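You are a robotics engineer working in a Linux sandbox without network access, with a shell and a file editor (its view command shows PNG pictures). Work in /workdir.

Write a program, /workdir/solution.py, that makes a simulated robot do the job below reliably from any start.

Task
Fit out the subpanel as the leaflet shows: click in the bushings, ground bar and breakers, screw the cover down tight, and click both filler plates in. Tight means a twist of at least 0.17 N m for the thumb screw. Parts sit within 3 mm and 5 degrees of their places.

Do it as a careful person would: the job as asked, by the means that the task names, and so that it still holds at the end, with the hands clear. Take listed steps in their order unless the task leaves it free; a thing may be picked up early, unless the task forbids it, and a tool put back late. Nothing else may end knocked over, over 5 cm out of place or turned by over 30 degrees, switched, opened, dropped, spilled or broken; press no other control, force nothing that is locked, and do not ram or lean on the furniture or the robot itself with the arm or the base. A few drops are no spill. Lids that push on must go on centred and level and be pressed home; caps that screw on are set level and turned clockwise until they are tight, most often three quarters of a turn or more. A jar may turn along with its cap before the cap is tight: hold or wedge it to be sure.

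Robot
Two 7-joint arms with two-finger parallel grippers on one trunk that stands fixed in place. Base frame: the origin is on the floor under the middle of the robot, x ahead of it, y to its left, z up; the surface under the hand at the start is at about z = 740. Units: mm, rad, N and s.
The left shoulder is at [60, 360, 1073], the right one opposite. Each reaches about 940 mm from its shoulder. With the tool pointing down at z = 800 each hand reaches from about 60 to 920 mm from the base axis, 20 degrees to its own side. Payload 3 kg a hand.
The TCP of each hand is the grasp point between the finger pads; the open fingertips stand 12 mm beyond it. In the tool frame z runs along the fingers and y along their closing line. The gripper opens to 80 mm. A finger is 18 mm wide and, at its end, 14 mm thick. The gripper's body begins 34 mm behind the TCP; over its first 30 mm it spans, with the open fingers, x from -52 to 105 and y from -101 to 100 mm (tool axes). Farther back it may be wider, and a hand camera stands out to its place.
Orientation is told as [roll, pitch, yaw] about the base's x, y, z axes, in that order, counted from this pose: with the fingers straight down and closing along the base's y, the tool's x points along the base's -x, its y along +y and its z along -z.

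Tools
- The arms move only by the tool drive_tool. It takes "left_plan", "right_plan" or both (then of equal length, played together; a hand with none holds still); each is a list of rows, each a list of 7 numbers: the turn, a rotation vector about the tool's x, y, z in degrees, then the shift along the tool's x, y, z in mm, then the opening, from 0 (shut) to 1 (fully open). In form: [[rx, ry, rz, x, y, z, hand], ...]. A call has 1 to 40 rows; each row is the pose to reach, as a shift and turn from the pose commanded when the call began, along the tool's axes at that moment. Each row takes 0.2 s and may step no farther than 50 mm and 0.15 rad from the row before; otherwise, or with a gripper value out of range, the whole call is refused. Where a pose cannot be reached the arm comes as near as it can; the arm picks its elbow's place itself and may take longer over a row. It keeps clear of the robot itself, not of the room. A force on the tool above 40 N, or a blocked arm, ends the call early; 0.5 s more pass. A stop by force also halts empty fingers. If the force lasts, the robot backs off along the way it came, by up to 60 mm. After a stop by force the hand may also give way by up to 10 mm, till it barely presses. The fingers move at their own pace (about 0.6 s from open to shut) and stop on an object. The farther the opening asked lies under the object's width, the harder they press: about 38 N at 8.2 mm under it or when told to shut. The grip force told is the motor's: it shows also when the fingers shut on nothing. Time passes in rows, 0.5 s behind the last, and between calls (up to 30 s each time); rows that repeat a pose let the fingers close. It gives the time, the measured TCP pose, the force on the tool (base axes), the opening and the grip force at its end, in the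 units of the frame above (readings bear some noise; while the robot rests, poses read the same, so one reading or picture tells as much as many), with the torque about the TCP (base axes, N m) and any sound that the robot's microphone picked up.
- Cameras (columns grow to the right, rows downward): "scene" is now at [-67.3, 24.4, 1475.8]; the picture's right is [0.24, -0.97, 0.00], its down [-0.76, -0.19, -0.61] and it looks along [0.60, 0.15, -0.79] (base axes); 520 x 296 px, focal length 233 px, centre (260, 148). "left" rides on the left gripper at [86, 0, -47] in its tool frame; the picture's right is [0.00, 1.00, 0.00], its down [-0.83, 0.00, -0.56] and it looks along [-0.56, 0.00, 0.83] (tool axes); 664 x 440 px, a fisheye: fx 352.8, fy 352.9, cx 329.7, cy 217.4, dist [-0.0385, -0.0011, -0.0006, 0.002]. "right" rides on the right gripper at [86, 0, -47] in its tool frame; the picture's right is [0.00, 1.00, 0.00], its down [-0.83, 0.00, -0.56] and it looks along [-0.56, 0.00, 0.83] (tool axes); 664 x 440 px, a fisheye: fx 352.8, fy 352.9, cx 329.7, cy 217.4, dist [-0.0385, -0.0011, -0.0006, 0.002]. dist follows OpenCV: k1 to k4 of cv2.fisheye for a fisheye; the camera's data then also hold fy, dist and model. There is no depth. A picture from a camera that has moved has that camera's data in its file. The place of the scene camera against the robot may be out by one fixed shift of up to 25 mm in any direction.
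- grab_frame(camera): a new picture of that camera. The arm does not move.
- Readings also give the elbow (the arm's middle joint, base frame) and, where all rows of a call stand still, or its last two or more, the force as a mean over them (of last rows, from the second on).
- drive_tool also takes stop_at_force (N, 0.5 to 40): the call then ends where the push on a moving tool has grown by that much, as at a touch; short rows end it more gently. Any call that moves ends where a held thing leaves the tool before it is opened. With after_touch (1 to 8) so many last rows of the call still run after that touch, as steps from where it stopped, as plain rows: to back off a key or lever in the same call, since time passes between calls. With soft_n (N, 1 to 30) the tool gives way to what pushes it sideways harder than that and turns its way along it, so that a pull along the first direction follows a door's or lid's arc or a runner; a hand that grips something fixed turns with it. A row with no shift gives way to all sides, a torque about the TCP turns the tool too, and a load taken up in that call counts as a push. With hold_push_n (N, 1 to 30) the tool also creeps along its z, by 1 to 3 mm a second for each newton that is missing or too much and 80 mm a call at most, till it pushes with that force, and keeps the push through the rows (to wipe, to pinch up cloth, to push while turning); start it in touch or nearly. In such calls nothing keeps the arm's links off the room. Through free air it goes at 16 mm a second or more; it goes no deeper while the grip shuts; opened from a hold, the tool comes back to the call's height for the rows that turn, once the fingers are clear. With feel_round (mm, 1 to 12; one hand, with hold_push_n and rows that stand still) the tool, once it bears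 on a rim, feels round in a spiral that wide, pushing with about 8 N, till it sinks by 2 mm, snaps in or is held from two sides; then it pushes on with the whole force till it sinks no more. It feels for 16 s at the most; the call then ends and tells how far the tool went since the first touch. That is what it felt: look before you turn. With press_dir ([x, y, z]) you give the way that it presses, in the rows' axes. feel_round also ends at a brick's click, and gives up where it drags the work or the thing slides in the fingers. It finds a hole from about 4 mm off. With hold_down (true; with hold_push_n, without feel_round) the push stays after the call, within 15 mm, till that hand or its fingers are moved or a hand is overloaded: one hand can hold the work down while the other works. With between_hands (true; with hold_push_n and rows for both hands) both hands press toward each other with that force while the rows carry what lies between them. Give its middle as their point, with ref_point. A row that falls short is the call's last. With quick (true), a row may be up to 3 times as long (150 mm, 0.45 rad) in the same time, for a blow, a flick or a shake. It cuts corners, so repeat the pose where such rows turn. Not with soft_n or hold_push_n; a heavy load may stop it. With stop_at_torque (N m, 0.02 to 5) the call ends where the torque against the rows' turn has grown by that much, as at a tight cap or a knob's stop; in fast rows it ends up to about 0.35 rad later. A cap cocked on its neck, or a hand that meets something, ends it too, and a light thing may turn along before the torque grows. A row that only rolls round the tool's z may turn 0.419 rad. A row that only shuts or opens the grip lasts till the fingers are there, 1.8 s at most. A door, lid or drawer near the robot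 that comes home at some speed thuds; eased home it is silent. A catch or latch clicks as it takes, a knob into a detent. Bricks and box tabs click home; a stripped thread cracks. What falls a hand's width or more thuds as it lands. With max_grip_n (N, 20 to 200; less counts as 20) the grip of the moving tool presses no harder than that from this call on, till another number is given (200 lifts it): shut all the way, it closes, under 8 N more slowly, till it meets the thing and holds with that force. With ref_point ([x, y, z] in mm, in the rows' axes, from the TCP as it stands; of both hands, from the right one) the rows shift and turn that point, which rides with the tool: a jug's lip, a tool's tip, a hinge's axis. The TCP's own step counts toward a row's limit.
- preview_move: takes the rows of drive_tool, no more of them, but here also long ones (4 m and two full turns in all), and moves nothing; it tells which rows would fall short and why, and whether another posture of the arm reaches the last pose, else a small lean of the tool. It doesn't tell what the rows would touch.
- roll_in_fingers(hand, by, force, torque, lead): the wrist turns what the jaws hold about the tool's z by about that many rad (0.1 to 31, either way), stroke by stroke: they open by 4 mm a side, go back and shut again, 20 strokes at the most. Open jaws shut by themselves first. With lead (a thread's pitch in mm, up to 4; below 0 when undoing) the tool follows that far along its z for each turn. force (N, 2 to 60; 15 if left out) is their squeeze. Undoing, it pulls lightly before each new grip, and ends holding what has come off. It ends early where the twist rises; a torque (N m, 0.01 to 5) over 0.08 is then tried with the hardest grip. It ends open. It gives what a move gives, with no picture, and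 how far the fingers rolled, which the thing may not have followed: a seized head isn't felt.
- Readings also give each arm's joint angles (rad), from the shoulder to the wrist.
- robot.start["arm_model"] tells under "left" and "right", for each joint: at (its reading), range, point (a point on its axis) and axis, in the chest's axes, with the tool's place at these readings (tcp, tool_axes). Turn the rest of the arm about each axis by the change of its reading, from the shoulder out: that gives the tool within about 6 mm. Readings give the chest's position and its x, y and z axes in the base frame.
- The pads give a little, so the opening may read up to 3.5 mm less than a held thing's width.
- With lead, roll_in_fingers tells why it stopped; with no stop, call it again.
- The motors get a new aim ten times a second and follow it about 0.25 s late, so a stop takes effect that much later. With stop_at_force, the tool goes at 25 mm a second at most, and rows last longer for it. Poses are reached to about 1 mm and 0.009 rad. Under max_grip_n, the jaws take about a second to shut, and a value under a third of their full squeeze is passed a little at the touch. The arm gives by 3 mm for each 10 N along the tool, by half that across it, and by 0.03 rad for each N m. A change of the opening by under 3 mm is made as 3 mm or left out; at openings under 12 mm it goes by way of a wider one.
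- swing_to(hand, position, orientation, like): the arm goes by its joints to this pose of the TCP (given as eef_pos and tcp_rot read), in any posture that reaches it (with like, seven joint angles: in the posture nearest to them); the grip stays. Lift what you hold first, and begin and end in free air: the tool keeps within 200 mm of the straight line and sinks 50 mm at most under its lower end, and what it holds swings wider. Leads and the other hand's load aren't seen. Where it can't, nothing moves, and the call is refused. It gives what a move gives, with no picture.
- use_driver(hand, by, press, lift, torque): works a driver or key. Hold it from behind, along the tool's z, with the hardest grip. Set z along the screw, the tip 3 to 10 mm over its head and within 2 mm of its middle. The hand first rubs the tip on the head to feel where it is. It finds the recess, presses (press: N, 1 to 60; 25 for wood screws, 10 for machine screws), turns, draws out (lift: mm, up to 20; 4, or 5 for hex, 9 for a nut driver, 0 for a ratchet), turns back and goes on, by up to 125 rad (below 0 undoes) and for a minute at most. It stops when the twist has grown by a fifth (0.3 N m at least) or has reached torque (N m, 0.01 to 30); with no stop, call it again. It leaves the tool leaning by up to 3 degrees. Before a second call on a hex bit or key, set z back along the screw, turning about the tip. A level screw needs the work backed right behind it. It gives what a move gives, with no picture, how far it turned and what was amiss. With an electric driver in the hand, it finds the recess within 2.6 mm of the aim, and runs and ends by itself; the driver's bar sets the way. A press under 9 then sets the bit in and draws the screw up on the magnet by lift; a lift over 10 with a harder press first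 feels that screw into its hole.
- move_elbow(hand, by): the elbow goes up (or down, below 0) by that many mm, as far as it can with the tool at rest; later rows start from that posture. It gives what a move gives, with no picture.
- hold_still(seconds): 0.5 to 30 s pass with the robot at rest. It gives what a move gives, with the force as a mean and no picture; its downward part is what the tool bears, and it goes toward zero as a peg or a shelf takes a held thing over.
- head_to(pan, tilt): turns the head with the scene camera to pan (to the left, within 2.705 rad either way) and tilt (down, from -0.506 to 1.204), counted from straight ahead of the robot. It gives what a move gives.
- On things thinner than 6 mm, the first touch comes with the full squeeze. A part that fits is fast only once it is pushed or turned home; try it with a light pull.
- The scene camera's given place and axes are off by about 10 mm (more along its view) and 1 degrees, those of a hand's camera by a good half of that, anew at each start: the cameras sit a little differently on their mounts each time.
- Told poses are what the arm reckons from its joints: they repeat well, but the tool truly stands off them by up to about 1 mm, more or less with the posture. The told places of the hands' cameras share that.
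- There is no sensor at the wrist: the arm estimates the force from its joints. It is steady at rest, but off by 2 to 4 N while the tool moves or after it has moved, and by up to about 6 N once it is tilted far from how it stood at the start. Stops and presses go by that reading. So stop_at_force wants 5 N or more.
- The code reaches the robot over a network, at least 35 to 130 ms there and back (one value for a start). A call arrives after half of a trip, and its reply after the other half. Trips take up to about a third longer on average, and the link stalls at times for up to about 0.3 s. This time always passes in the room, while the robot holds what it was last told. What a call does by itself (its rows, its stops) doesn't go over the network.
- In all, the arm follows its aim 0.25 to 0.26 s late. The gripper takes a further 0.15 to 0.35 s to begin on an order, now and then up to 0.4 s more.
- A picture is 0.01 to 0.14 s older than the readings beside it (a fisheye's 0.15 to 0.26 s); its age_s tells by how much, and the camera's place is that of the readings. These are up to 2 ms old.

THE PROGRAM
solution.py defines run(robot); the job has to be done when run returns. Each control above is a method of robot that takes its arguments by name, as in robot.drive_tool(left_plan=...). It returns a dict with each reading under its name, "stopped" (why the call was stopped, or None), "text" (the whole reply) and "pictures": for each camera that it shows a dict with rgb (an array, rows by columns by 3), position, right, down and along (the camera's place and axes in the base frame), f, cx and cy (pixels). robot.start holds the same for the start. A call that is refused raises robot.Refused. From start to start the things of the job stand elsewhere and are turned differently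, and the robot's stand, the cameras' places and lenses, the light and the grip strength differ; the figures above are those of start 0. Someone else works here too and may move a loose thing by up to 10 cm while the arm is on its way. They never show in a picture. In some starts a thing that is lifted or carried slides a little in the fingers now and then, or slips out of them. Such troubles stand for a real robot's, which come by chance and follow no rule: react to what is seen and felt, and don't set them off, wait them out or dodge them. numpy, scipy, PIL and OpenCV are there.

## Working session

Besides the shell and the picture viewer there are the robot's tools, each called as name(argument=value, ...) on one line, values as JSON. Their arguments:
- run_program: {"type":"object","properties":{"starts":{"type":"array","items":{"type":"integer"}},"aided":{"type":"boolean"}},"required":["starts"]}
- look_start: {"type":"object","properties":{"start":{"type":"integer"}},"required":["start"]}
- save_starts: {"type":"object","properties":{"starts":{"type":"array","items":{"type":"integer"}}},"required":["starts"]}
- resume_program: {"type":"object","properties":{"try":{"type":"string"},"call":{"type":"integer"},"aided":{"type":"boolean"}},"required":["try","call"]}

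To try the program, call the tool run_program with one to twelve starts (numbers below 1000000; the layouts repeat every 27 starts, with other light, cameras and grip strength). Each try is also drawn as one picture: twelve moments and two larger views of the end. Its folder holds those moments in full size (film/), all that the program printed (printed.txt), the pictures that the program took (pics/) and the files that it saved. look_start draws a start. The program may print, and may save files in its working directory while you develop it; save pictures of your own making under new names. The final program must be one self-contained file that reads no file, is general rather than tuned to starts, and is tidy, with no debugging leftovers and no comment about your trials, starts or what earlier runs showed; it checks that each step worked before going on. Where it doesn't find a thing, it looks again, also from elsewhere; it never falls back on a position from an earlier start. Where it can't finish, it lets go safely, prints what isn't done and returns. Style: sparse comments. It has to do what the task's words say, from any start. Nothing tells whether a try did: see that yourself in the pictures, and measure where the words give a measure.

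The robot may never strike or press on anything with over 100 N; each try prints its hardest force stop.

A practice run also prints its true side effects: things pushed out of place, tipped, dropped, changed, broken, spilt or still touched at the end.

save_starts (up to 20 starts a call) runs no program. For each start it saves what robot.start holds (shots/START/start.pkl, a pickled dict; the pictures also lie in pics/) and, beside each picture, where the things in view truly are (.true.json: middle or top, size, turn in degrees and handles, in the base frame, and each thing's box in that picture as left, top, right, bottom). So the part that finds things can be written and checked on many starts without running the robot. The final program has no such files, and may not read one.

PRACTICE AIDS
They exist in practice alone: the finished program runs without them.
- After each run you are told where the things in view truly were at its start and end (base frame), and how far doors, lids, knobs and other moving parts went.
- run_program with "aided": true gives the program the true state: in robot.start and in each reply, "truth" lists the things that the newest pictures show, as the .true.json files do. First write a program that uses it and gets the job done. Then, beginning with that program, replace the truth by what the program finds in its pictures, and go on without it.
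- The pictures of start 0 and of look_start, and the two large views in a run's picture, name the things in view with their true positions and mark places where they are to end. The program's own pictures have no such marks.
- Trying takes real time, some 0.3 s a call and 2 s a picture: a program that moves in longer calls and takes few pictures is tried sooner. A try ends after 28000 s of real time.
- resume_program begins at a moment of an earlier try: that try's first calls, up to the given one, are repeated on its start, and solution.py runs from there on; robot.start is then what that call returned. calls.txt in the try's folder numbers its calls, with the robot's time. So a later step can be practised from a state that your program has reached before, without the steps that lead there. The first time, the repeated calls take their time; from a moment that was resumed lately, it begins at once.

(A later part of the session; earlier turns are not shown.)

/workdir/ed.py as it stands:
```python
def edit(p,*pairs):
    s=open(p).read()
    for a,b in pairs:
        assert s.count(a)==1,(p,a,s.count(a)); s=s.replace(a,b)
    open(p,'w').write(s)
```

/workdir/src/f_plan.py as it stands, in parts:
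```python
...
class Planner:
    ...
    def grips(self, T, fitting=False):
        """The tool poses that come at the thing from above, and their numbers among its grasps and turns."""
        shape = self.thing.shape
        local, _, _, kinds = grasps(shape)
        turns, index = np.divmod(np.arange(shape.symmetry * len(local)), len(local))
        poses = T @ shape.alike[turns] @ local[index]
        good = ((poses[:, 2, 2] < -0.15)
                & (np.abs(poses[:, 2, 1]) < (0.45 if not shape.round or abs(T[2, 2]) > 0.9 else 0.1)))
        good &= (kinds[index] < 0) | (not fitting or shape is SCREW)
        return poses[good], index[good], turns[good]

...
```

```bash
cd /workdir; export OMP_NUM_THREADS=1; python - <<'E'
from ed import edit
edit('src/f_plan.py',
("""        good = ((poses[:, 2, 2] < -0.15)
                & (np.abs(poses[:, 2, 1]) < (0.45 if not shape.round or abs(T[2, 2]) > 0.9 else 0.1)))
""","""        slant = (0.1 if shape.round and abs(T[2, 2]) < 0.9 else 0.45) / np.sqrt(self.margin)
        good = (poses[:, 2, 2] < -0.15) & (np.abs(poses[:, 2, 1]) < slant)
"""))
E
sed -n 1,94p runs/048_start168/full.txt | grep -v "down \|carry\|heard: snap" | cut -c1-140 | sed -n 8,80p; echo; sed -n 1,100p runs/048_start170/full.txt | grep -v "down \|carry\|heard: snap" | cut -c1-140 | sed -n 4,80p
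```

```text
== call 130 t=232 wall=279 bushing
  pick bushing right [ 760. -205.  770.] tilt 0 w 27.4 
   [134|38] pick 0.97 [-0.2 -0.3  0. ] [ 0.   0.  -0.1] truth-est [-0.8  0.7 -0.5] tilt 0
  install  right [662. -10. 774.] tilt 0 w 27.4 hole 4
   [148|38] feel 1.4 [ 0.4 -0.   1.4] [0. 0. 0.]
   [156|38] touch 1.2 [89.9 71.3 40.7]
   [157|38] press (12, True) [90.1 71.6 40.1]
== call 160 t=282 wall=314 bushing
  pick bushing right [438. -59. 770.] tilt 0 w 27.4 
   [164|39] pick 1.0 [ 0.5 -0.5  0. ] [ 0.   0.  -0.4] truth-est [-0.8  0.2 -0.5] tilt 0
   [167|39] miss 0.0 [-0.2  0.1  0.2] [-0.   0.1 -0.1]
the right hand did not get hold of the bushing
   [185|44] look [] [438.2 -58.7 751.5] [0. 0. 0.]
== call 185 t=321 wall=339 bushing
  pick bushing right [ 464. -139.  770.] tilt 0 w 27.4 
   [189|45] pick 0.97 [-0.3 -0.3  0. ] [ 0.   0.  -0.1] truth-est [-0.5 -0.5 -0.5] tilt 0
DROP hover bushing [655.  89. 881.] pics 45
      [199] drive_tool heard: thud 
the bushing slipped out of the right hand
   [222|50] look [] [655.   88.7 899.6] [0. 0. 0.]
== call 222 t=376 wall=381 bushing
  pick bushing right [ 879. -383.  757.] tilt 15 w 27.4 
   [229|51] pick 1.0 [-0.9 -0.8  0. ] [0.  0.  1.3] truth-est [-0.4  0.1 -0.5] tilt 0
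== call 246 t=432 wall=419 bushing
  pick bushing right [370.  40. 770.] tilt 0 w 27.4 
   [250|52] pick 1.0 [-0.3  0.8  0. ] [0.  0.  0.2] truth-est [-1.4 -0.8 -0.5] tilt 0
  install  right [662.  50. 775.] tilt 0 w 27.4 hole 3
   [263|52] feel 0.5 [0.3 0.2 0.5] [0. 0. 0.]
   [271|52] touch 1.1 [30.1 71.3 40.6]
   [272|52] press (12, True) [30.1 71.3 39.7]
== call 275 t=483 wall=457 bushing
  pick bushing right [714. -19. 757.] tilt 14 w 27.4 
   [279|53] pick 0.79 [-0.3 -0.1  0. ] [ 0.   0.  -0.1] truth-est [-0.9 -0.2 -0.5] tilt 0
== call 293 t=516 wall=486 bushing
  pick bushing right [400.  40. 770.] tilt 0 w 27.4 
   [297|54] pick 1.0 [0.6 0.7 0. ] [-0.  -0.  -0.3] truth-est [-0.3 -0.6 -0.5] tilt 0
  install  right [662. 110. 775.] tilt 0 w 27.4 hole 2
the bushing does not go into hole 2
   [334|59] look [] [741.2  10.8 770.6] [0. 0. 0.]
== call 334 t=578 wall=535 bushing
  pick bushing left [736.  10. 770.] tilt 0 w 27.4 
   [341|60] pick 0.95 [-0.3 -0.1  0. ] [ 0.   0.  -0.3] truth-est [-0.2  0.2 -0.5] tilt 0
  install  left [662. 170. 774.] tilt 0 w 27.4 hole 1
   [356|60] feel 0.5 [ 0.6 -0.1  0.5] [0. 0. 0.]
   [364|60] touch 1.2 [-89.3  71.2  40.7]
   [365|60] press (12, False) [-89.5  71.3  40.8]
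   [366|60] press (20, True) [-90.   71.7  40. ]
== call 369 t=642 wall=579 bushing
no hand can get at a bushing
   [384|65] look ['bushing'] [663.2  92.7 762.2] [0. 0. 0.]
   [453|87] look ['bushing'] [ 936. -149.  740.] [0. 0. 0.]
   [465|91] look ['bushing'] [ 957.  -580.   747.2] [0. 0. 0.]
   [482|96] look ['bushing'] [657.  116.  757.7] [0. 0. 0.]
   [551|118] look ['bushing'] [ 936. -148.  740.] [0. 0. 0.]
   [566|123] look ['bushing'] [ 957.  -580.   747.2] [0. 0. 0.]
   [584|128] look ['bushing'] [660.  119.  757.7] [0. 0. 0.]
== call 584 t=1024 wall=939 bushing
  pick bushing left [656. 110. 773.] tilt 14 w 27.4 
   [588|129] pick 0.35 [0. 0. 0.] [ 0. -0. -0.] truth-est [ 1.  -1.5 -0.6] tilt 58
== call 604 t=1071 wall=979 bushing
  pick bushing right [369. -19. 758.] tilt 45 w 27.4 
the bushing is not where it was
   [628|135] look [] [370.  -20.  753.7] [0. 0. 0.]
== call 628 t=1104 wall=1006 bushing
  pick bushing left [377. -25. 761.] tilt 30 w 27.4 
   [635|136] pick 1.0 [-0.2  0.  -0.1] [ 0.  -1.1 -0. ] truth-est [-0.3 -0.3 -0.7] tilt 90

DROP hover bushing [675. -39. 881.] pics 32
the bushing slipped out of the right hand
   [134|37] look [] [675.2 -40.1 899.6] [0. 0. 0.]
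== call 134 t=234 wall=284 bushing
  pick bushing right [ 628. -420.  770.] tilt 0 w 27.4 
   [138|38] pick 1.0 [-0.3 -0.   0. ] [0. 0. 0.] truth-est [-0.5 -0.4 -0.5] tilt 0
DROP way bushing [ 576. -480.  879.] pics 38
      [146] drive_tool heard: thud 
the bushing slipped out of the right hand
   [166|43] look [] [ 575.9 -480.   896.9] [0. 0. 0.]
== call 166 t=285 wall=316 bushing
  pick bushing left [775.  80. 770.] tilt 0 w 27.4 
   [172|44] pick 0.97 [-0.5 -1.   0. ] [ 0.   0.  -0.5] truth-est [ 0.5  0.  -0.5] tilt 0
  install  left [661. 170. 774.] tilt 0 w 27.4 hole 1
   [186|44] feel 2.5 [ 0.5 -0.7  2.5] [0. 0. 0.]
   [194|44] touch 0.9 [-90.3  71.6  40.4]
   [195|44] press (12, False) [-90.3  71.5  40.5]
   [196|44] press (20, True) [-90.2  71.6  39.6]
== call 199 t=338 wall=349 bushing
  pick bushing right [ 902. -163.  760.] tilt 29 w 27.4 
   [206|45] pick 1.0 [-0.  -0.3  0. ] [ 0.   0.  -0.2] truth-est [-0.7 -0.3 -0.5] tilt 0
== call 220 t=380 wall=382 bushing
  pick bushing right [370.  70. 770.] tilt 0 w 27.4 
   [224|46] pick 1.0 [-0.3 -0.6  0. ] [ 0.   0.  -0.1] truth-est [ 0.3 -0.  -0.5] tilt 0
DROP way bushing [388.  87. 881.] pics 46
      [232] drive_tool heard: thud 
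the bushing slipped out of the right hand
   [255|51] look [] [388.1  87.5 899.8] [0. 0. 0.]
== call 255 t=424 wall=414 bushing
  pick bushing right [388.  87. 770.] tilt 0 w 27.4 
   [261|52] pick 0.94 [0.1 0.1 0. ] [ 0.   0.  -0.2] truth-est [-0.7 -0.6 -0.5] tilt 0
  install  right [661.  50. 774.] tilt 0 w 27.4 hole 3
   [276|52] feel 15.2 [-0.6  0.4 15.2] [0. 0. 0.]
   [277|52] round 15.3 [-0.2  1.  15.3] [0. 0. 0.]
   [278|52] round 15.4 [ 0.1  1.6 15.4] [0. 0. 0.]
   [284|52] feel 14.9 [-1.9  0.2 14.9] [0. 0. 0.]
   [285|52] round 15.0 [-2.5  0.6 15. ] [0. 0. 0.]
   [286|52] round 14.9 [-3.1 -0.4 14.9] [0. 0. 0.]
the bushing does not go into hole 3
   [317|57] look [] [740.5  51.9 769.6] [0. 0. 0.]
== call 317 t=585 wall=562 bushing
  pick bushing left [741.  52. 770.] tilt 0 w 27.4 
   [321|58] pick 0.88 [-1.  -0.1  0. ] [ 0.   0.  -0.2] truth-est [ 0.6  0.4 -0.5] tilt 0
  install  left [661. 110. 774.] tilt 0 w 27.4 hole 2
   [335|58] feel 14.5 [ 0.1  0.9 14.5] [0. 0. 0.]
   [336|58] round 15.0 [-2.9  1.2 15. ] [0. 0. 0.]
   [337|58] round 15.6 [-6.3  6.9 15.6] [0. 0. 0.]
   [343|58] feel 14.4 [ 0.3 -2.2 14.4] [0. 0. 0.]
      [344] drive_tool stopped in row 2 (left hand): the force on the tool passed its limit at 40 N (the readings are from after the stop) 
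   [344|58] round 14.7 [-3.  -3.  14.7] [0. 0. 0.]
      [345] drive_tool stopped in row 2 (left hand): the force on the tool passed its limit at 40 N (the readings are from after the stop) 
   [345|58] round 14.3 [-7.4 -5.1 14.3] [0. 0. 0.]
the bushing does not go into hole 2
   [373|63] look ['bushing'] [735.7  97.3 770.1] [0. 0. 0.]
   [441|85] look ['bushing'] [ 960.  -580.   747.2] [0. 0. 0.]
   [458|90] look [] [651.   83.  757.7] [0. 0. 0.]
== call 458 t=862 wall=804 bushing
  pick bushing left [738.  97. 770.] tilt 0 w 27.4 
   [462|91] pick 0.95 [-0.7 -0.3  0. ] [0.  0.  0.3] truth-est [ 0.6  0.4 -0.5] tilt 0
  install  left [661.  50. 773.] tilt 0 w 27.4 hole 3
   [475|91] feel 12.8 [ 0.8  0.3 12.8] [0. 0. 0.]
   [476|91] round 10.8 [ 3.7  1.7 10.8] [0. 0. 0.]
      [477] drive_tool stopped in row 2 (left hand): it sank and bears again, or is held from two sides 
   [477|91] round 1.9 [0.8 0.  1.9] [0. 0. 0.]
   [485|91] touch 0.8 [30.1 71.7 40.3]
   [486|91] press (12, True) [30.  71.5 39.4]
== call 489 t=945 wall=874 bushing
  pick bushing right [ 503. -541.  758.] tilt 45 w 27.4 
   [495|92] pick 0.96 [-0.7  0.  -0.2] [ 0.  -0.1 -0. ] truth-est [-0.4 -0.1 -0.7] tilt 90
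  pass_over  left [471. -53. 986.] tilt 57 w 27.4 
== call 525 t=1009 wall=934 bushing
  pick bushing right [400.  70. 770.] tilt 0 w 27.4 
   [532|93] pick 1.0 [-0.9  1.4  0. ] [0.  0.  0.1] truth-est [ 0.2 -0.1 -0.5] tilt 0
DROP descent bushing [661. -10. 832.] pics 93
```

```bash
cd /workdir; ls; wc -l src/*.py; cat build.py; ls runs | tail -12; diff -rq src keep/src_046
```

```text
all.py
box0.pkl
build.py
cal0.pkl
cal0r.pkl
dev.py
ed.py
ex.sh
exp.py
exps
f.sh
hooks.py
keep
key.py
lg.py
mv.py
old
pics
runs
shots
show.py
show2.py
solution.py
src
start0
t6.py
t9.py
tools
tr.py
v
withmodel.py
xlib.py
   172 src/a_core.py
   237 src/b_models.py
   701 src/c_vision.py
   145 src/d_arm.py
   213 src/e_scene.py
   732 src/f_plan.py
   597 src/g_job.py
  2797 total
"""build.py [steps=N] [until=shape] [skip=a,b] [resume=try:call] | final"""
import sys,glob,pickle,zlib,base64
src=''.join(open(f).read() for f in sorted(glob.glob('/workdir/src/*.py')))
o=dict(a.split('=') for a in sys.argv[1:] if '=' in a)
if 'final' in sys.argv:
    src=''.join(l for l in src.splitlines(True) if not l.strip().startswith('self.note('))
else:
    res=None
    if 'resume' in o:
        res={}
        for r in o['resume'].split(','):
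            t,c=r.split(':'); dr=glob.glob(f'/workdir/runs/{t}*')[0]; d=[e for e in pickle.load(open(dr+'/log.pkl','rb')) if e['kind']=='state' and e['calls']==int(c)][0]
            d['arm_model']=pickle.load(open(f"/workdir/shots/{int(dr.split('start')[1].split('_')[0])%27}/start.pkl",'rb'))['arm_model']
            res[[float(l.split()[1]) for l in open(dr+'/calls.txt') if l.split()[0]==c][0]]=d
        res=base64.b64encode(zlib.compress(pickle.dumps(res))).decode()
    src+=open('/workdir/hooks.py').read()+f"\nSTEPS={o.get('steps',999)}; UNTIL={o.get('until')!r}; SKIP={o.get('skip','').split(',')!r}; RESUME={res!r}\n"
open('/workdir/solution.py','w').write(src); compile(src,'s','exec'); print(len(src.splitlines()),'lines')
046_start159
046_start160
047_start161
047_start163
047_start165
047_start167
048_start168
048_start169
048_start170
048_start171
049_start169
050_start169
Files src/a_core.py and keep/src_046/a_core.py differ
Files src/b_models.py and keep/src_046/b_models.py differ
Files src/c_vision.py and keep/src_046/c_vision.py differ
Files src/d_arm.py and keep/src_046/d_arm.py differ
Files src/e_scene.py and keep/src_046/e_scene.py differ
Files src/f_plan.py and keep/src_046/f_plan.py differ
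Files src/g_job.py and keep/src_046/g_job.py differ
```

```bash
cd /workdir; cat src/a_core.py src/d_arm.py src/e_scene.py
```

```text
"""Fits out a subpanel: bushings, ground bar, breakers, cover, thumb screws and filler plates."""
import collections
import copy
import dataclasses
import functools
import itertools

import cv2
import numpy as np
from scipy import ndimage
from scipy.optimize import least_squares
from scipy.spatial import ConvexHull, KDTree
from scipy.spatial.transform import Rotation

X, Y, Z = np.eye(3)
DOWN = np.diag([-1.0, 1.0, -1.0])
DEG = np.pi / 180
TABLE_Z = 740.0


class Trouble(Exception):
    """A step went wrong in a way that a new look and a new plan may mend."""


# ---------------------------------------------------------------- poses

def unit(v):
    v = np.asarray(v, float)
    return v / (np.linalg.norm(v, axis=-1, keepdims=True) + 1e-12)


def pose(R=None, p=(0, 0, 0)):
    T = np.eye(4)
    if R is not None:
        T[:3, :3] = R
    T[:3, 3] = p
    return T


def shift(*p):
    return pose(None, p if len(p) == 3 else p[0])


def turn(axis, angle=1.0):
    return pose(Rotation.from_rotvec(np.asarray(axis, float) * angle).as_matrix())


def twist(v):
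    return pose(Rotation.from_rotvec(v[:3]).as_matrix(), v[3:])


def about(point, T):
    return shift(point) @ T @ shift(-np.asarray(point))


def inv(T):
    return np.linalg.inv(T)


def apply(T, points):
    return np.asarray(points, float) @ np.swapaxes(T[..., :3, :3], -1, -2) + (
        T[..., None, :3, 3] if T.ndim > 2 else T[:3, 3])


def rotvec(T):
    return Rotation.from_matrix(T[..., :3, :3]).as_rotvec()


def apart(A, B):
    """Distance and angle between two poses."""
    return np.linalg.norm(A[:3, 3] - B[:3, 3]), np.linalg.norm(rotvec(inv(A) @ B))


def close(A, B, distance, angle):
    return np.all(np.array(apart(A, B)) < (distance, angle))


def raised(T, height):
    return shift(0, 0, height) @ T


def flat(points):
    """Points in a plane as complex numbers."""
    return points[..., 0] + 1j * points[..., 1]


# ---------------------------------------------------------------- arm kinematics

class Kinematics:
    def __init__(self, model, chest):
        self.at = np.array(model["at"])
        self.low, self.high = np.array(model["range"]).T
        self.points = apply(chest, model["point"])
        self.axes = unit(np.array(model["axis"]) @ chest[:3, :3].T)
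        self.tool = chest @ pose(Rotation.from_matrix(np.array(model["tool_axes"]).T).as_matrix(), model["tcp"])
        self.cross = np.cross(np.eye(3), self.axes[:, None])
        self.sense = np.sign(self.axes[0, 2])

    def forward(self, q):
        """Tool poses, joint points and joint axes for a batch of postures."""
        n = len(q)
        R, p = np.tile(np.eye(3), (n, 1, 1)), np.zeros((n, 3))
        points, axes = np.zeros((n, 7, 3)), np.zeros((n, 7, 3))
        for j, K in enumerate(self.cross):
            points[:, j], axes[:, j] = R @ self.points[j] + p, R @ self.axes[j]
            a = (q[:, j] - self.at[j])[:, None, None]
            R = R @ (np.eye(3) + np.sin(a) * K + (1 - np.cos(a)) * (K @ K))
            p = points[:, j] - R @ self.points[j]
        T = np.tile(np.eye(4), (n, 1, 1))
        T[:, :3, :3], T[:, :3, 3] = R @ self.tool[:3, :3], R @ self.tool[:3, 3] + p
        return T, points, axes

    def tool_at(self, q):
        return self.forward(q[None])[0][0]

    def refine(self, goals, q, steps=25, roll_freely=False):
        """Damped least squares from the given postures. Returns the postures and which reach their goal."""
        q = q.copy()
        low, high = self.low + 0.12, self.high - 0.12
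        low[3] = 0.50
        for step in range(steps + 1):
            T, points, axes = self.forward(q)
            error = np.c_[(goals[:, :3, 3] - T[:, :3, 3]) / 300,
                          rotvec(goals[:, :3, :3] @ T[:, :3, :3].transpose(0, 2, 1))]
            size = np.linalg.norm(error, axis=1)
            if step == steps or np.all(size < 1e-3):
                break
            J = np.concatenate([np.cross(axes, T[:, None, :3, 3] - points) / 300, axes], axis=2)
            free = np.clip(np.minimum(q - low, high - q) / 0.25, 0.04, 1) * [1, 1, 0.3, 1, 1, 1, 1]
            JW = J * free[:, :, None]
            damping = (1e-4 + 0.05 * size ** 2)[:, None, None] * np.eye(6)
            move = (JW @ np.linalg.solve(J.transpose(0, 2, 1) @ JW + damping, error[:, :, None]))[:, :, 0]
            q += move * np.minimum(1, 0.5 / (np.abs(move).max(1, keepdims=True) + 1e-9))
            if roll_freely:
                q[:, :6] = np.clip(q[:, :6], low[:6], high[:6])
            else:
                q = np.clip(q, low, high)
        if roll_freely:
            middle = (low[6] + high[6]) / 2
            q[:, 6] = (q[:, 6] - middle + np.pi) % (2 * np.pi) - np.pi + middle
        return q, (size < 4e-3) & (q[:, 6] >= low[6]) & (q[:, 6] <= high[6])

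    def may_reach(self, goals):
        return np.linalg.norm(goals[:, :3, 3] - 207 * goals[:, :3, 2] - self.points[0], axis=1) < 812

    def solve(self, goals):
        """Elbow-up postures for a batch of tool poses, and which of them were found."""
        goals = np.asarray(goals).reshape(-1, 4, 4)
        best, found = np.tile(self.at, (len(goals), 1)), np.zeros(len(goals), bool)
        flange = goals[:, :3, 3] - 207 * goals[:, :3, 2] - self.points[0]
        for swivel, wrist in ((0, 0), (0.8, 0.8), (-0.8, -0.8), (0.4, -1.5), (-0.4, 1.5)):
            todo = np.flatnonzero(self.may_reach(goals) & ~found)
            if not len(todo):
                break
            q = np.tile([0, 0.3, swivel, 1.9, wrist, 0.9, 0.0], (len(todo), 1))
            q[:, 0] = self.sense * np.arctan2(flange[todo, 1], flange[todo, 0]) - 0.6 * swivel
            T, _, axes = self.forward(q)
            want, have = goals[todo, :3, 0], T[:, :3, 0]
            q[:, 6] = np.arctan2((np.cross(have, want) * axes[:, 6]).sum(1), (have * want).sum(1))
            q, ok = self.refine(goals[todo], q, roll_freely=True)
            ok &= (self.forward(q)[1][:, 3, 2] > self.points[0, 2] - 130) & (np.abs(q[:, 2]) < 1.9)
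            best[todo[ok]], found[todo[ok]] = q[ok], True
        return best, found

    def balls(self, q):
        """Spheres that cover the forearm and wrist, as centres (n, k, 3) and radii (k)."""
        T, points, axes = self.forward(q)
        elbow, wrist, side = points[:, 3], points[:, 5], axes[:, 5]
        flange = T[:, :3, 3] - 207 * T[:, :3, 2]
        centres = [elbow, 0.7 * elbow + 0.3 * wrist, 0.35 * elbow + 0.65 * wrist, wrist + 50 * side,
                   wrist - 50 * side, flange, flange + 60 * T[:, :3, 2]]
        return np.stack(centres, axis=1), np.array([100, 85, 95, 62, 62, 60, 52.0])


# ---------------------------------------------------------------- arms

class Lost(Trouble):
    """What a hand held has slipped out of it."""

    def __init__(self, arm):
        super().__init__(f"the {arm.thing.name} slipped out of the {arm.side} hand")
        self.arm = arm


class Ear:
    """Keeps count of the catches that hold: each snaps as it takes and pops as it lets go."""

    def __init__(self):
        self.clicked, self.caught, self.last_pop = False, 0, None

    def listen(self, reply, place):
        sounds = " ".join(line for line in reply.get("text", "").splitlines() if "heard" in line)
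        self.clicked |= "snap" in sounds
        self.caught += sounds.count("snap") - sounds.count("pop")
        if "pop" in sounds:
            self.last_pop = place


class Arm:
    """One arm with its latest readings. Moves are reckoned from the measured pose."""

    def __init__(self, robot, side, ear):
        self.robot, self.side, self.sign, self.ear = robot, side, 1 if side == "left" else -1, ear
        chest = pose(np.array(robot.start["chest axes"]).T, robot.start["chest position"])
        self.kinematics = Kinematics(robot.start["arm_model"][side], chest)
        self.mount, self.offset, self.gains, self.opening = np.zeros(6), np.zeros(3), np.ones(3), 80.0
        self.thing, self.hold, self.width, self.dangling = None, None, 0.0, False
        self.read(robot.start)

    def read(self, reply):
        def value(name):
            return np.array(reply[f"{self.side}_{name}"], float)
        self.T = pose(Rotation.from_euler("xyz", value("tcp_rot")).as_matrix() @ DOWN, value("eef_pos"))
        self.q, self.gap, self.force = value("joint angles"), float(value("finger_gap")), value("wrist_force")
        self.stopped, self.text = reply.get("stopped"), reply.get("text", "")
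        self.ear.listen(reply, self.T[:3, 3])
        if self.thing and self.opening == 0 and (not self.holds(self.width) or "left the tool" in self.text):
            raise Lost(self)

    def holds(self, width):
        return max(0.5 * width, width - 5) < self.gap < width + 2.5

    def take_stock(self):
        """After a slip: lets the fingers finish closing, and keeps whatever still hangs in them."""
        thing, self.thing = self.thing, None
        self.read(self.robot.hold_still(seconds=1.0))
        if self.gap > 2:
            self.thing, self.width, self.dangling = thing, self.gap, True

    def send(self, rows, **options):
        """Plays poses given in the tool's present frame."""
        plan = [[*(rotvec(T) / DEG).tolist(), *T[:3, 3].tolist(), float(np.clip(self.opening / 80, 0, 1))]
                for T in rows]
        self.read(self.robot.drive_tool(**{f"{self.side}_plan": plan}, **options))

    def step(self, move, stride=40.0, **options):
        """A straight move given in the tool's frame; False if something stopped it."""
        vector = np.r_[rotvec(move), move[:3, 3]]
        count = int(np.ceil(max(np.linalg.norm(vector[3:]) / stride, np.linalg.norm(vector[:3]) / 0.12, 1)))
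        self.send([twist(vector * (k + 1) / min(count, 40)) for k in range(min(count, 40))], **options)
        return not self.stopped

    def go(self, goal, stride=40.0, **options):
        return self.step(inv(self.T) @ goal, stride, **options)

    def rise(self, height, stride=40.0, **options):
        return self.go(raised(self.T, height), stride, **options)

    def settle(self, goal):
        for _ in range(3):
            self.go(goal, 25)
            if close(self.T, goal, 0.45, 0.005):
                break

    def lower(self, goal):
        """Goes to a pose with care; False if it met something on the way."""
        for _ in range(2):
            if self.go(goal, 10, stop_at_force=8) or apart(self.T, goal)[0] < 2.5:
                return apart(self.T, goal)[0] < 4
        return False

    def feel(self, depth, force=7):
        """Goes down till it touches, and stays there with a light push. Returns whether it touched."""
        if self.rise(-depth, 1.5, stop_at_force=force):
            return False
        self.rise(-2.5)
        return True

    def feel_round(self, radius):
        self.send([np.eye(4)] * 2, hold_push_n=10, feel_round=radius, press_dir=(-self.T[2, :3]).tolist())

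    def set_fingers(self, opening, **options):
        self.opening = opening
        self.send([np.eye(4)], **options)

    def swing(self, goal, q):
        angles = Rotation.from_matrix(goal[:3, :3] @ DOWN).as_euler("xyz")
        self.read(self.robot.swing_to(hand=self.side, position=goal[:3, 3].tolist(), orientation=angles.tolist(),
                                      like=np.asarray(q).tolist()))

    def carry(self, way):
        """Takes a load through these postures at a gentle pace, so that it is not thrown if it slips.
        Returns whether the arm kept to them."""
        postures = np.vstack([np.linspace(a, b, 500) for a, b in itertools.pairwise([self.q, *way])])
        poses = self.kinematics.forward(postures)[0]
        steps = inv(poses[:-1]) @ poses[1:]
        time = np.r_[0, np.cumsum(np.maximum(np.linalg.norm(steps[:, :3, 3], axis=1) / 32,
                                             np.linalg.norm(rotvec(steps), axis=1) / 0.12))]
        rows = np.searchsorted(time, np.linspace(0, time[-1], int(time[-1]) + 2))
        try:
            for k in range(0, len(rows) - 1, 16):
                if np.abs(self.q - postures[rows[k]]).max() > 0.3:
                    self.swing(self.T, postures[rows[k]])
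                some = rows[k + 1:k + 17]
                self.send(inv(self.kinematics.tool_at(self.q)) @ poses[some])
                if self.stopped or np.abs(self.q - postures[some[-1]]).max() > 0.9:
                    return False
        except self.robot.Refused:
            return False
        return apart(self.T, poses[-1])[0] < 20

    def look(self):
        self.read(self.robot.hold_still(seconds=0.5))
        reply = self.robot.grab_frame(camera=self.side)
        self.ear.listen(reply, self.T[:3, 3])
        picture = reply["pictures"][self.side]
        picture = dict(picture, position=np.array(picture["position"]) - self.offset)
        return View(picture, self.T, self.gap, self.mount, self.gains)

    def calibrate(self, views):
        self.offset = np.mean([view.told[:3, 3] - (view.tool @ CAMERA)[:3, 3] for view in views], axis=0)
        self.gains = white_balance(views)
        for view in views:
            view.told[:3, 3] -= self.offset
            view.mount(np.zeros(6))
            view.balance(self.gains)
        self.mount = calibrate(views, Grid((200, -750), (1000, 850), 1.5))


# ---------------------------------------------------------------- the scene

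class Relief:
    """Heights above the table, over a grid."""

    def __init__(self, grid, heights=None):
        self.grid = grid
        self.heights = np.zeros(grid.shape, np.float32) if heights is None else heights.astype(np.float32)

    def add(self, solids, T):
        for solid in solids:
            corners = (apply(T, solid.corners)[:, :2] - self.grid.low) / self.grid.cell
            low = np.clip(np.floor(corners.min(0)).astype(int), 0, self.grid.shape)
            high = np.clip(np.ceil(corners.max(0)).astype(int) + 1, 0, self.grid.shape)
            window = np.s_[low[0]:high[0], low[1]:high[1]]
            xy = np.moveaxis(np.mgrid[window], 0, -1) * self.grid.cell + self.grid.low
            enter, leave = solid.span(apply(inv(T), np.insert(xy, 2, TABLE_Z, axis=2)), T[2, :3])
            self.heights[window] = np.maximum(self.heights[window], np.where(enter < leave, leave, 0))
        return self

    def with_things(self, things):
        for thing in things:
            self.add([s for s in thing.shape.body if s.look != "hole"], thing.T)
        return self

    def on(self, grid):
        rows, columns = (np.rint(np.arange(n) * grid.cell / self.grid.cell).astype(int).clip(0, m - 1)
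                         for n, m in zip(grid.shape, self.grid.shape))
        return Relief(grid, self.heights[np.ix_(rows, columns)])

    def widened(self, margin, rise=0.7):
        n = 2 * int(np.ceil(margin / self.grid.cell)) + 1
        disc = np.hypot(*(np.indices((n, n)) - n // 2)) <= n / 2
        heights = np.where(self.heights > 0, self.heights + rise * margin, 0).astype(np.float32)
        return Relief(self.grid, cv2.dilate(heights, disc.astype(np.uint8)))

    def clearance(self, points):
        """How far the lowest of each set of points stands above the relief."""
        return (points[..., 2] - TABLE_Z - self.grid.read(self.heights, points)).min(-1)

    def under(self, poses, points):
        """The clearance of the points in each of many poses."""
        parts = np.array_split(poses, len(poses) * len(points) // 200000 + 1)
        return np.concatenate([self.clearance(apply(part, points)) for part in parts])


FINE, TABLE, COARSE = (Grid((190, -760), (1100, 860), cell) for cell in (1, 2, 4))
HOLDER = slab(101, 18, (0, 20))


def find_holder(views):
    """The wooden screw holder, which differs from the table only in being lighter."""
    grid = Grid(TABLE.low, (1000, 640), 4)
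    _, light = votes(views, grid.points(TABLE_Z + 20),
                     lambda view: (view.valid, view.looks["table"] & (view.image.sum(2) > 420)))
    cells = Grid((-120, -120), (120, 120), grid.cell).points(10)
    best, found = 0.45, None
    for yaw in np.arange(0, 180, 3) * DEG:
        depth = HOLDER.depth(apply(turn(Z, -yaw), cells))
        inside, rim = depth < 0, (depth > 3) & (depth < 14)
        scores = cv2.filter2D(light.astype(np.float32), -1, np.float32(inside / inside.sum() - rim / rim.sum()))
        if scores.max() > best:
            best = scores.max()
            found = shift(*grid.place(*np.unravel_index(scores.argmax(), scores.shape)), TABLE_Z) @ turn(Z, yaw)
    return found


class Scene:
    """What stands where: the box, the loose things, those already fitted, and other obstacles."""

    def __init__(self):
        self.box, self.loose, self.fitted, self.suspects = None, [], [], []
        self.fixed = Relief(TABLE, np.clip(2 * (TABLE.points(0)[..., 0] - 790), 75, 280))
        self.open = np.ones(TABLE.shape, bool)

    @property
    def things(self):
        return [self.box] * bool(self.box) + self.fitted + self.loose

    def find_large(self, views):
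        """Finds the box and the cover, and takes whatever else hides much of the table as an obstacle."""
        grid = Grid((230, -560), (950, 850), 5)
        found = detect(views, grid, [BOX, COVER], [], np.ones(grid.shape, bool))
        box, cover = (max((t for t in found if t.shape is shape), key=lambda t: t.share, default=None)
                      for shape in (BOX, COVER))
        if not box or not cover:
            return False
        self.box, self.loose = box, [cover]
        taken = taken_by([cover], views)
        box.T = max((box.T, box.T @ turn(Z, np.pi)), key=lambda T: fit(BOX, T, views_of(taken, box), reaches=(2,))[1])
        polish(box, views, [cover])
        _, bare, dark = votes(views, TABLE.points(TABLE_Z),
                              lambda view: (view.valid, view.looks["table"], view.looks["dark"]))
        hidden = (bare < 0.3) & (Relief(TABLE).with_things(self.things).heights == 0)
        large = cv2.morphologyEx(np.pad(hidden, 20, mode="edge").astype(np.uint8), cv2.MORPH_OPEN, np.ones((55, 55)))
        large = large[20:-20, 20:-20] > 0
        large |= grow(large, 14) & grow(grow(hidden & (dark < 0.5), -3), 3)
        self.open = ~grow(large, 3) & (np.hypot(*(np.abs(TABLE.points(0)[..., :2]) - (60, 360)).T).T < 930)
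        # The leaflet leans back from its front edge; other things at the back are no taller than a carton.
        front = cv2.morphologyEx(large.astype(np.uint8), cv2.MORPH_OPEN, np.ones((1, 150))) > 0
        behind = np.cumsum(large, axis=0) * TABLE.cell
        sloping = (front & (behind < 50)).any(0)
        self.fixed = Relief(TABLE, large * np.clip(2 * behind + 12, np.where(sloping, 0, 95),
                                                   np.where(sloping, 280, 110)))
        holder = find_holder(views)
        if holder is not None:
            self.fixed.add([HOLDER], holder)
        return True

    def backed(self, views, things, look):
        """The views with the cover, the open box and the breakers as ground for things of a look to stand out from."""
        covered = any(t.shape is COVER for t in self.fitted)
        for ground in things:
            if ground.shape is COVER or ground.shape in (BOX, NARROW, WIDE) and look == "pale" and not covered:
                views = [view.against(ground, things, look) for view in views]
        return views

    def in_shade(self, shape, place):
        """Whether this is a bushing or a breaker down in the box, where its outline hardly shows."""
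        return shape in (BUSHING, NARROW, WIDE) and np.all(np.abs(apply(inv(self.box.T), place)[:2]) < (158, 98))

    def confirm(self, thing, views, aside=False):
        """Fits a thing to new views. Returns whether they bear it out, or None if they hardly show it."""
        others = [t for t in self.things if t is not thing]
        if any(t.bears(thing) for t in others):
            views = self.backed(views, others, thing.shape.look)
        seen_in = views_of(taken_by(others, views), thing)
        if not seen_in or self.in_shade(thing.shape, thing.middle):
            return None
        T, share = fit(thing.shape, thing.T, seen_in, reaches=(6, 4, 2.5, 1.5))
        _, new, bare = agreement(thing.shape, T, seen_in)
        if share < 0.45 or new < (0.45 if share < 0.8 else 0.1) or bare > 0.13:
            return None if aside and bare < 0.1 else False
        thing.T, thing.share = T, max(share, 0.51)
        inspect(thing, seen_in)
        return True

    def find_parts(self, views, centre=None, radius=170):
        """Checks the loose things and looks for those that lack, everywhere or round a place."""
        low, high = np.array((210, -700)), np.array((1010, 700))
        if centre is not None:
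            low, high = np.maximum(low, centre[:2] - radius), np.minimum(high, centre[:2] + radius)
        for thing in list(self.loose):
            if np.all((low < thing.middle[:2]) & (thing.middle[:2] < high)):
                aside = centre is not None and np.linalg.norm((thing.middle - centre)[:2]) > 110
                unsure = thing.share <= 0.5 or self.in_shade(thing.shape, thing.middle) and not aside
                if unsure or self.confirm(thing, views, aside) is False:
                    self.loose.remove(thing)
        lacking = self.lacking()
        if COVER.name in lacking:
            grid = Grid(low - 100, high + 150, 5)
            self.loose += detect(views, grid, [COVER], self.things, np.ones(grid.shape, bool))[:1]
        if lacking:
            grid = Grid(low, high, 2)
            self.loose += detect(views, grid, PARTS, self.things, TABLE.read(self.open, grid.points(0)))
        for name, count in NEEDED.items():
            alike = sorted((t for t in self.things if t.name == name), key=lambda t: (t in self.loose, -t.share))
            for thing in alike[count:]:
                thing.share = min(thing.share, 0.5)
        self.suspects = []
        for shape in PARTS:
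            if any(SHAPES[name] is shape for name in self.lacking()):
                self.find_stray(views, Grid(low, high, 3), shape, centre is not None)
        if not self.lacking():
            self.loose = [t for t in self.loose if t.share > 0.5]

    def find_stray(self, views, grid, shape, near):
        """Notes where a part may lie that is not flat on the table; in near views, looks for its pose."""
        sure = [t for t in self.things if t.share > 0.5]
        taken, ground = taken_by(sure, self.backed(views, sure, shape.look)), self.fixed.on(FINE).with_things(sure)
        places = stray_places(taken, grid, shape, TABLE.read(self.open, grid.points(0)), ground)
        self.suspects += places
        if not near:
            return
        lit, shaded = ([p for p in places if self.in_shade(shape, p) == inside] for inside in (False, True))
        stray = (detect_stray(taken, lit, shape, ground)
                 or shape is BUSHING and shaded and detect_shaded(taken, shaded, shape, ground)
                 or shape in (NARROW, WIDE) and detect_fallen(views, self.box, sure, shape, ground))
        if stray:
            if not stray.colour:    # its toggle may be hidden under it
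                stray.colour = colour_in(next(name for name in self.lacking() if SHAPES[name] is shape))
            rivals = [t for t in self.loose if t.share <= 0.5 and t.overlaps(stray)]
            if all(t.share < stray.share for t in rivals):
                self.loose = [t for t in self.loose if t not in rivals] + [stray]

    def lacking(self):
        """The names of the parts that are neither fitted nor found."""
        have = collections.Counter(t.name for t in self.things if t.share > 0.5)
        return list((NEEDED - have).elements())

    def doubtful(self, views):
        """Places that want a closer look: poor fits, and table that no view has shown and no thing explains."""
        _, bare = votes(views, TABLE.points(TABLE_Z + 6), lambda view: (view.valid, view.looks["table"]))
        sure = [t for t in self.things if t.share > 0.5]
        explained = Relief(TABLE).with_things(sure).widened(2).heights > 0
        hidden = grow(grow((bare < 0.25) & grow(self.open, -8) & ~explained, -2), 2)
        hidden[:25], hidden[-50:], hidden[:, :60], hidden[:, -90:] = False, False, False, False
        labels, count = ndimage.label(hidden)
        blobs = sorted((TABLE.points(TABLE_Z)[labels == k + 1] for k in range(count)), key=len, reverse=True)
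        return [t.middle for t in self.loose if t.share <= 0.5] + [b.mean(0) for b in blobs if len(b) > 25]


BREAKERS = [("orange", WIDE, (0, 1)), ("green", WIDE, (2, 3)), ("red", NARROW, (4,)), ("yellow", NARROW, (5,)),
            ("blue", NARROW, (6,)), ("red", NARROW, (7,)), ("yellow", NARROW, (8,)), ("blue", NARROW, (9,))]
KIT = ([(f"{colour} {shape.name}", shape) for colour, shape, _ in BREAKERS]
       + [(shape.name, shape) for shape in [BUSHING, SCREW] * 4 + [BAR, COVER] + [FILLER] * 2])
SHAPES, NEEDED = dict(KIT), collections.Counter(name for name, _ in KIT)


def colour_in(name):
    return name.removesuffix(SHAPES[name].name).strip()
```

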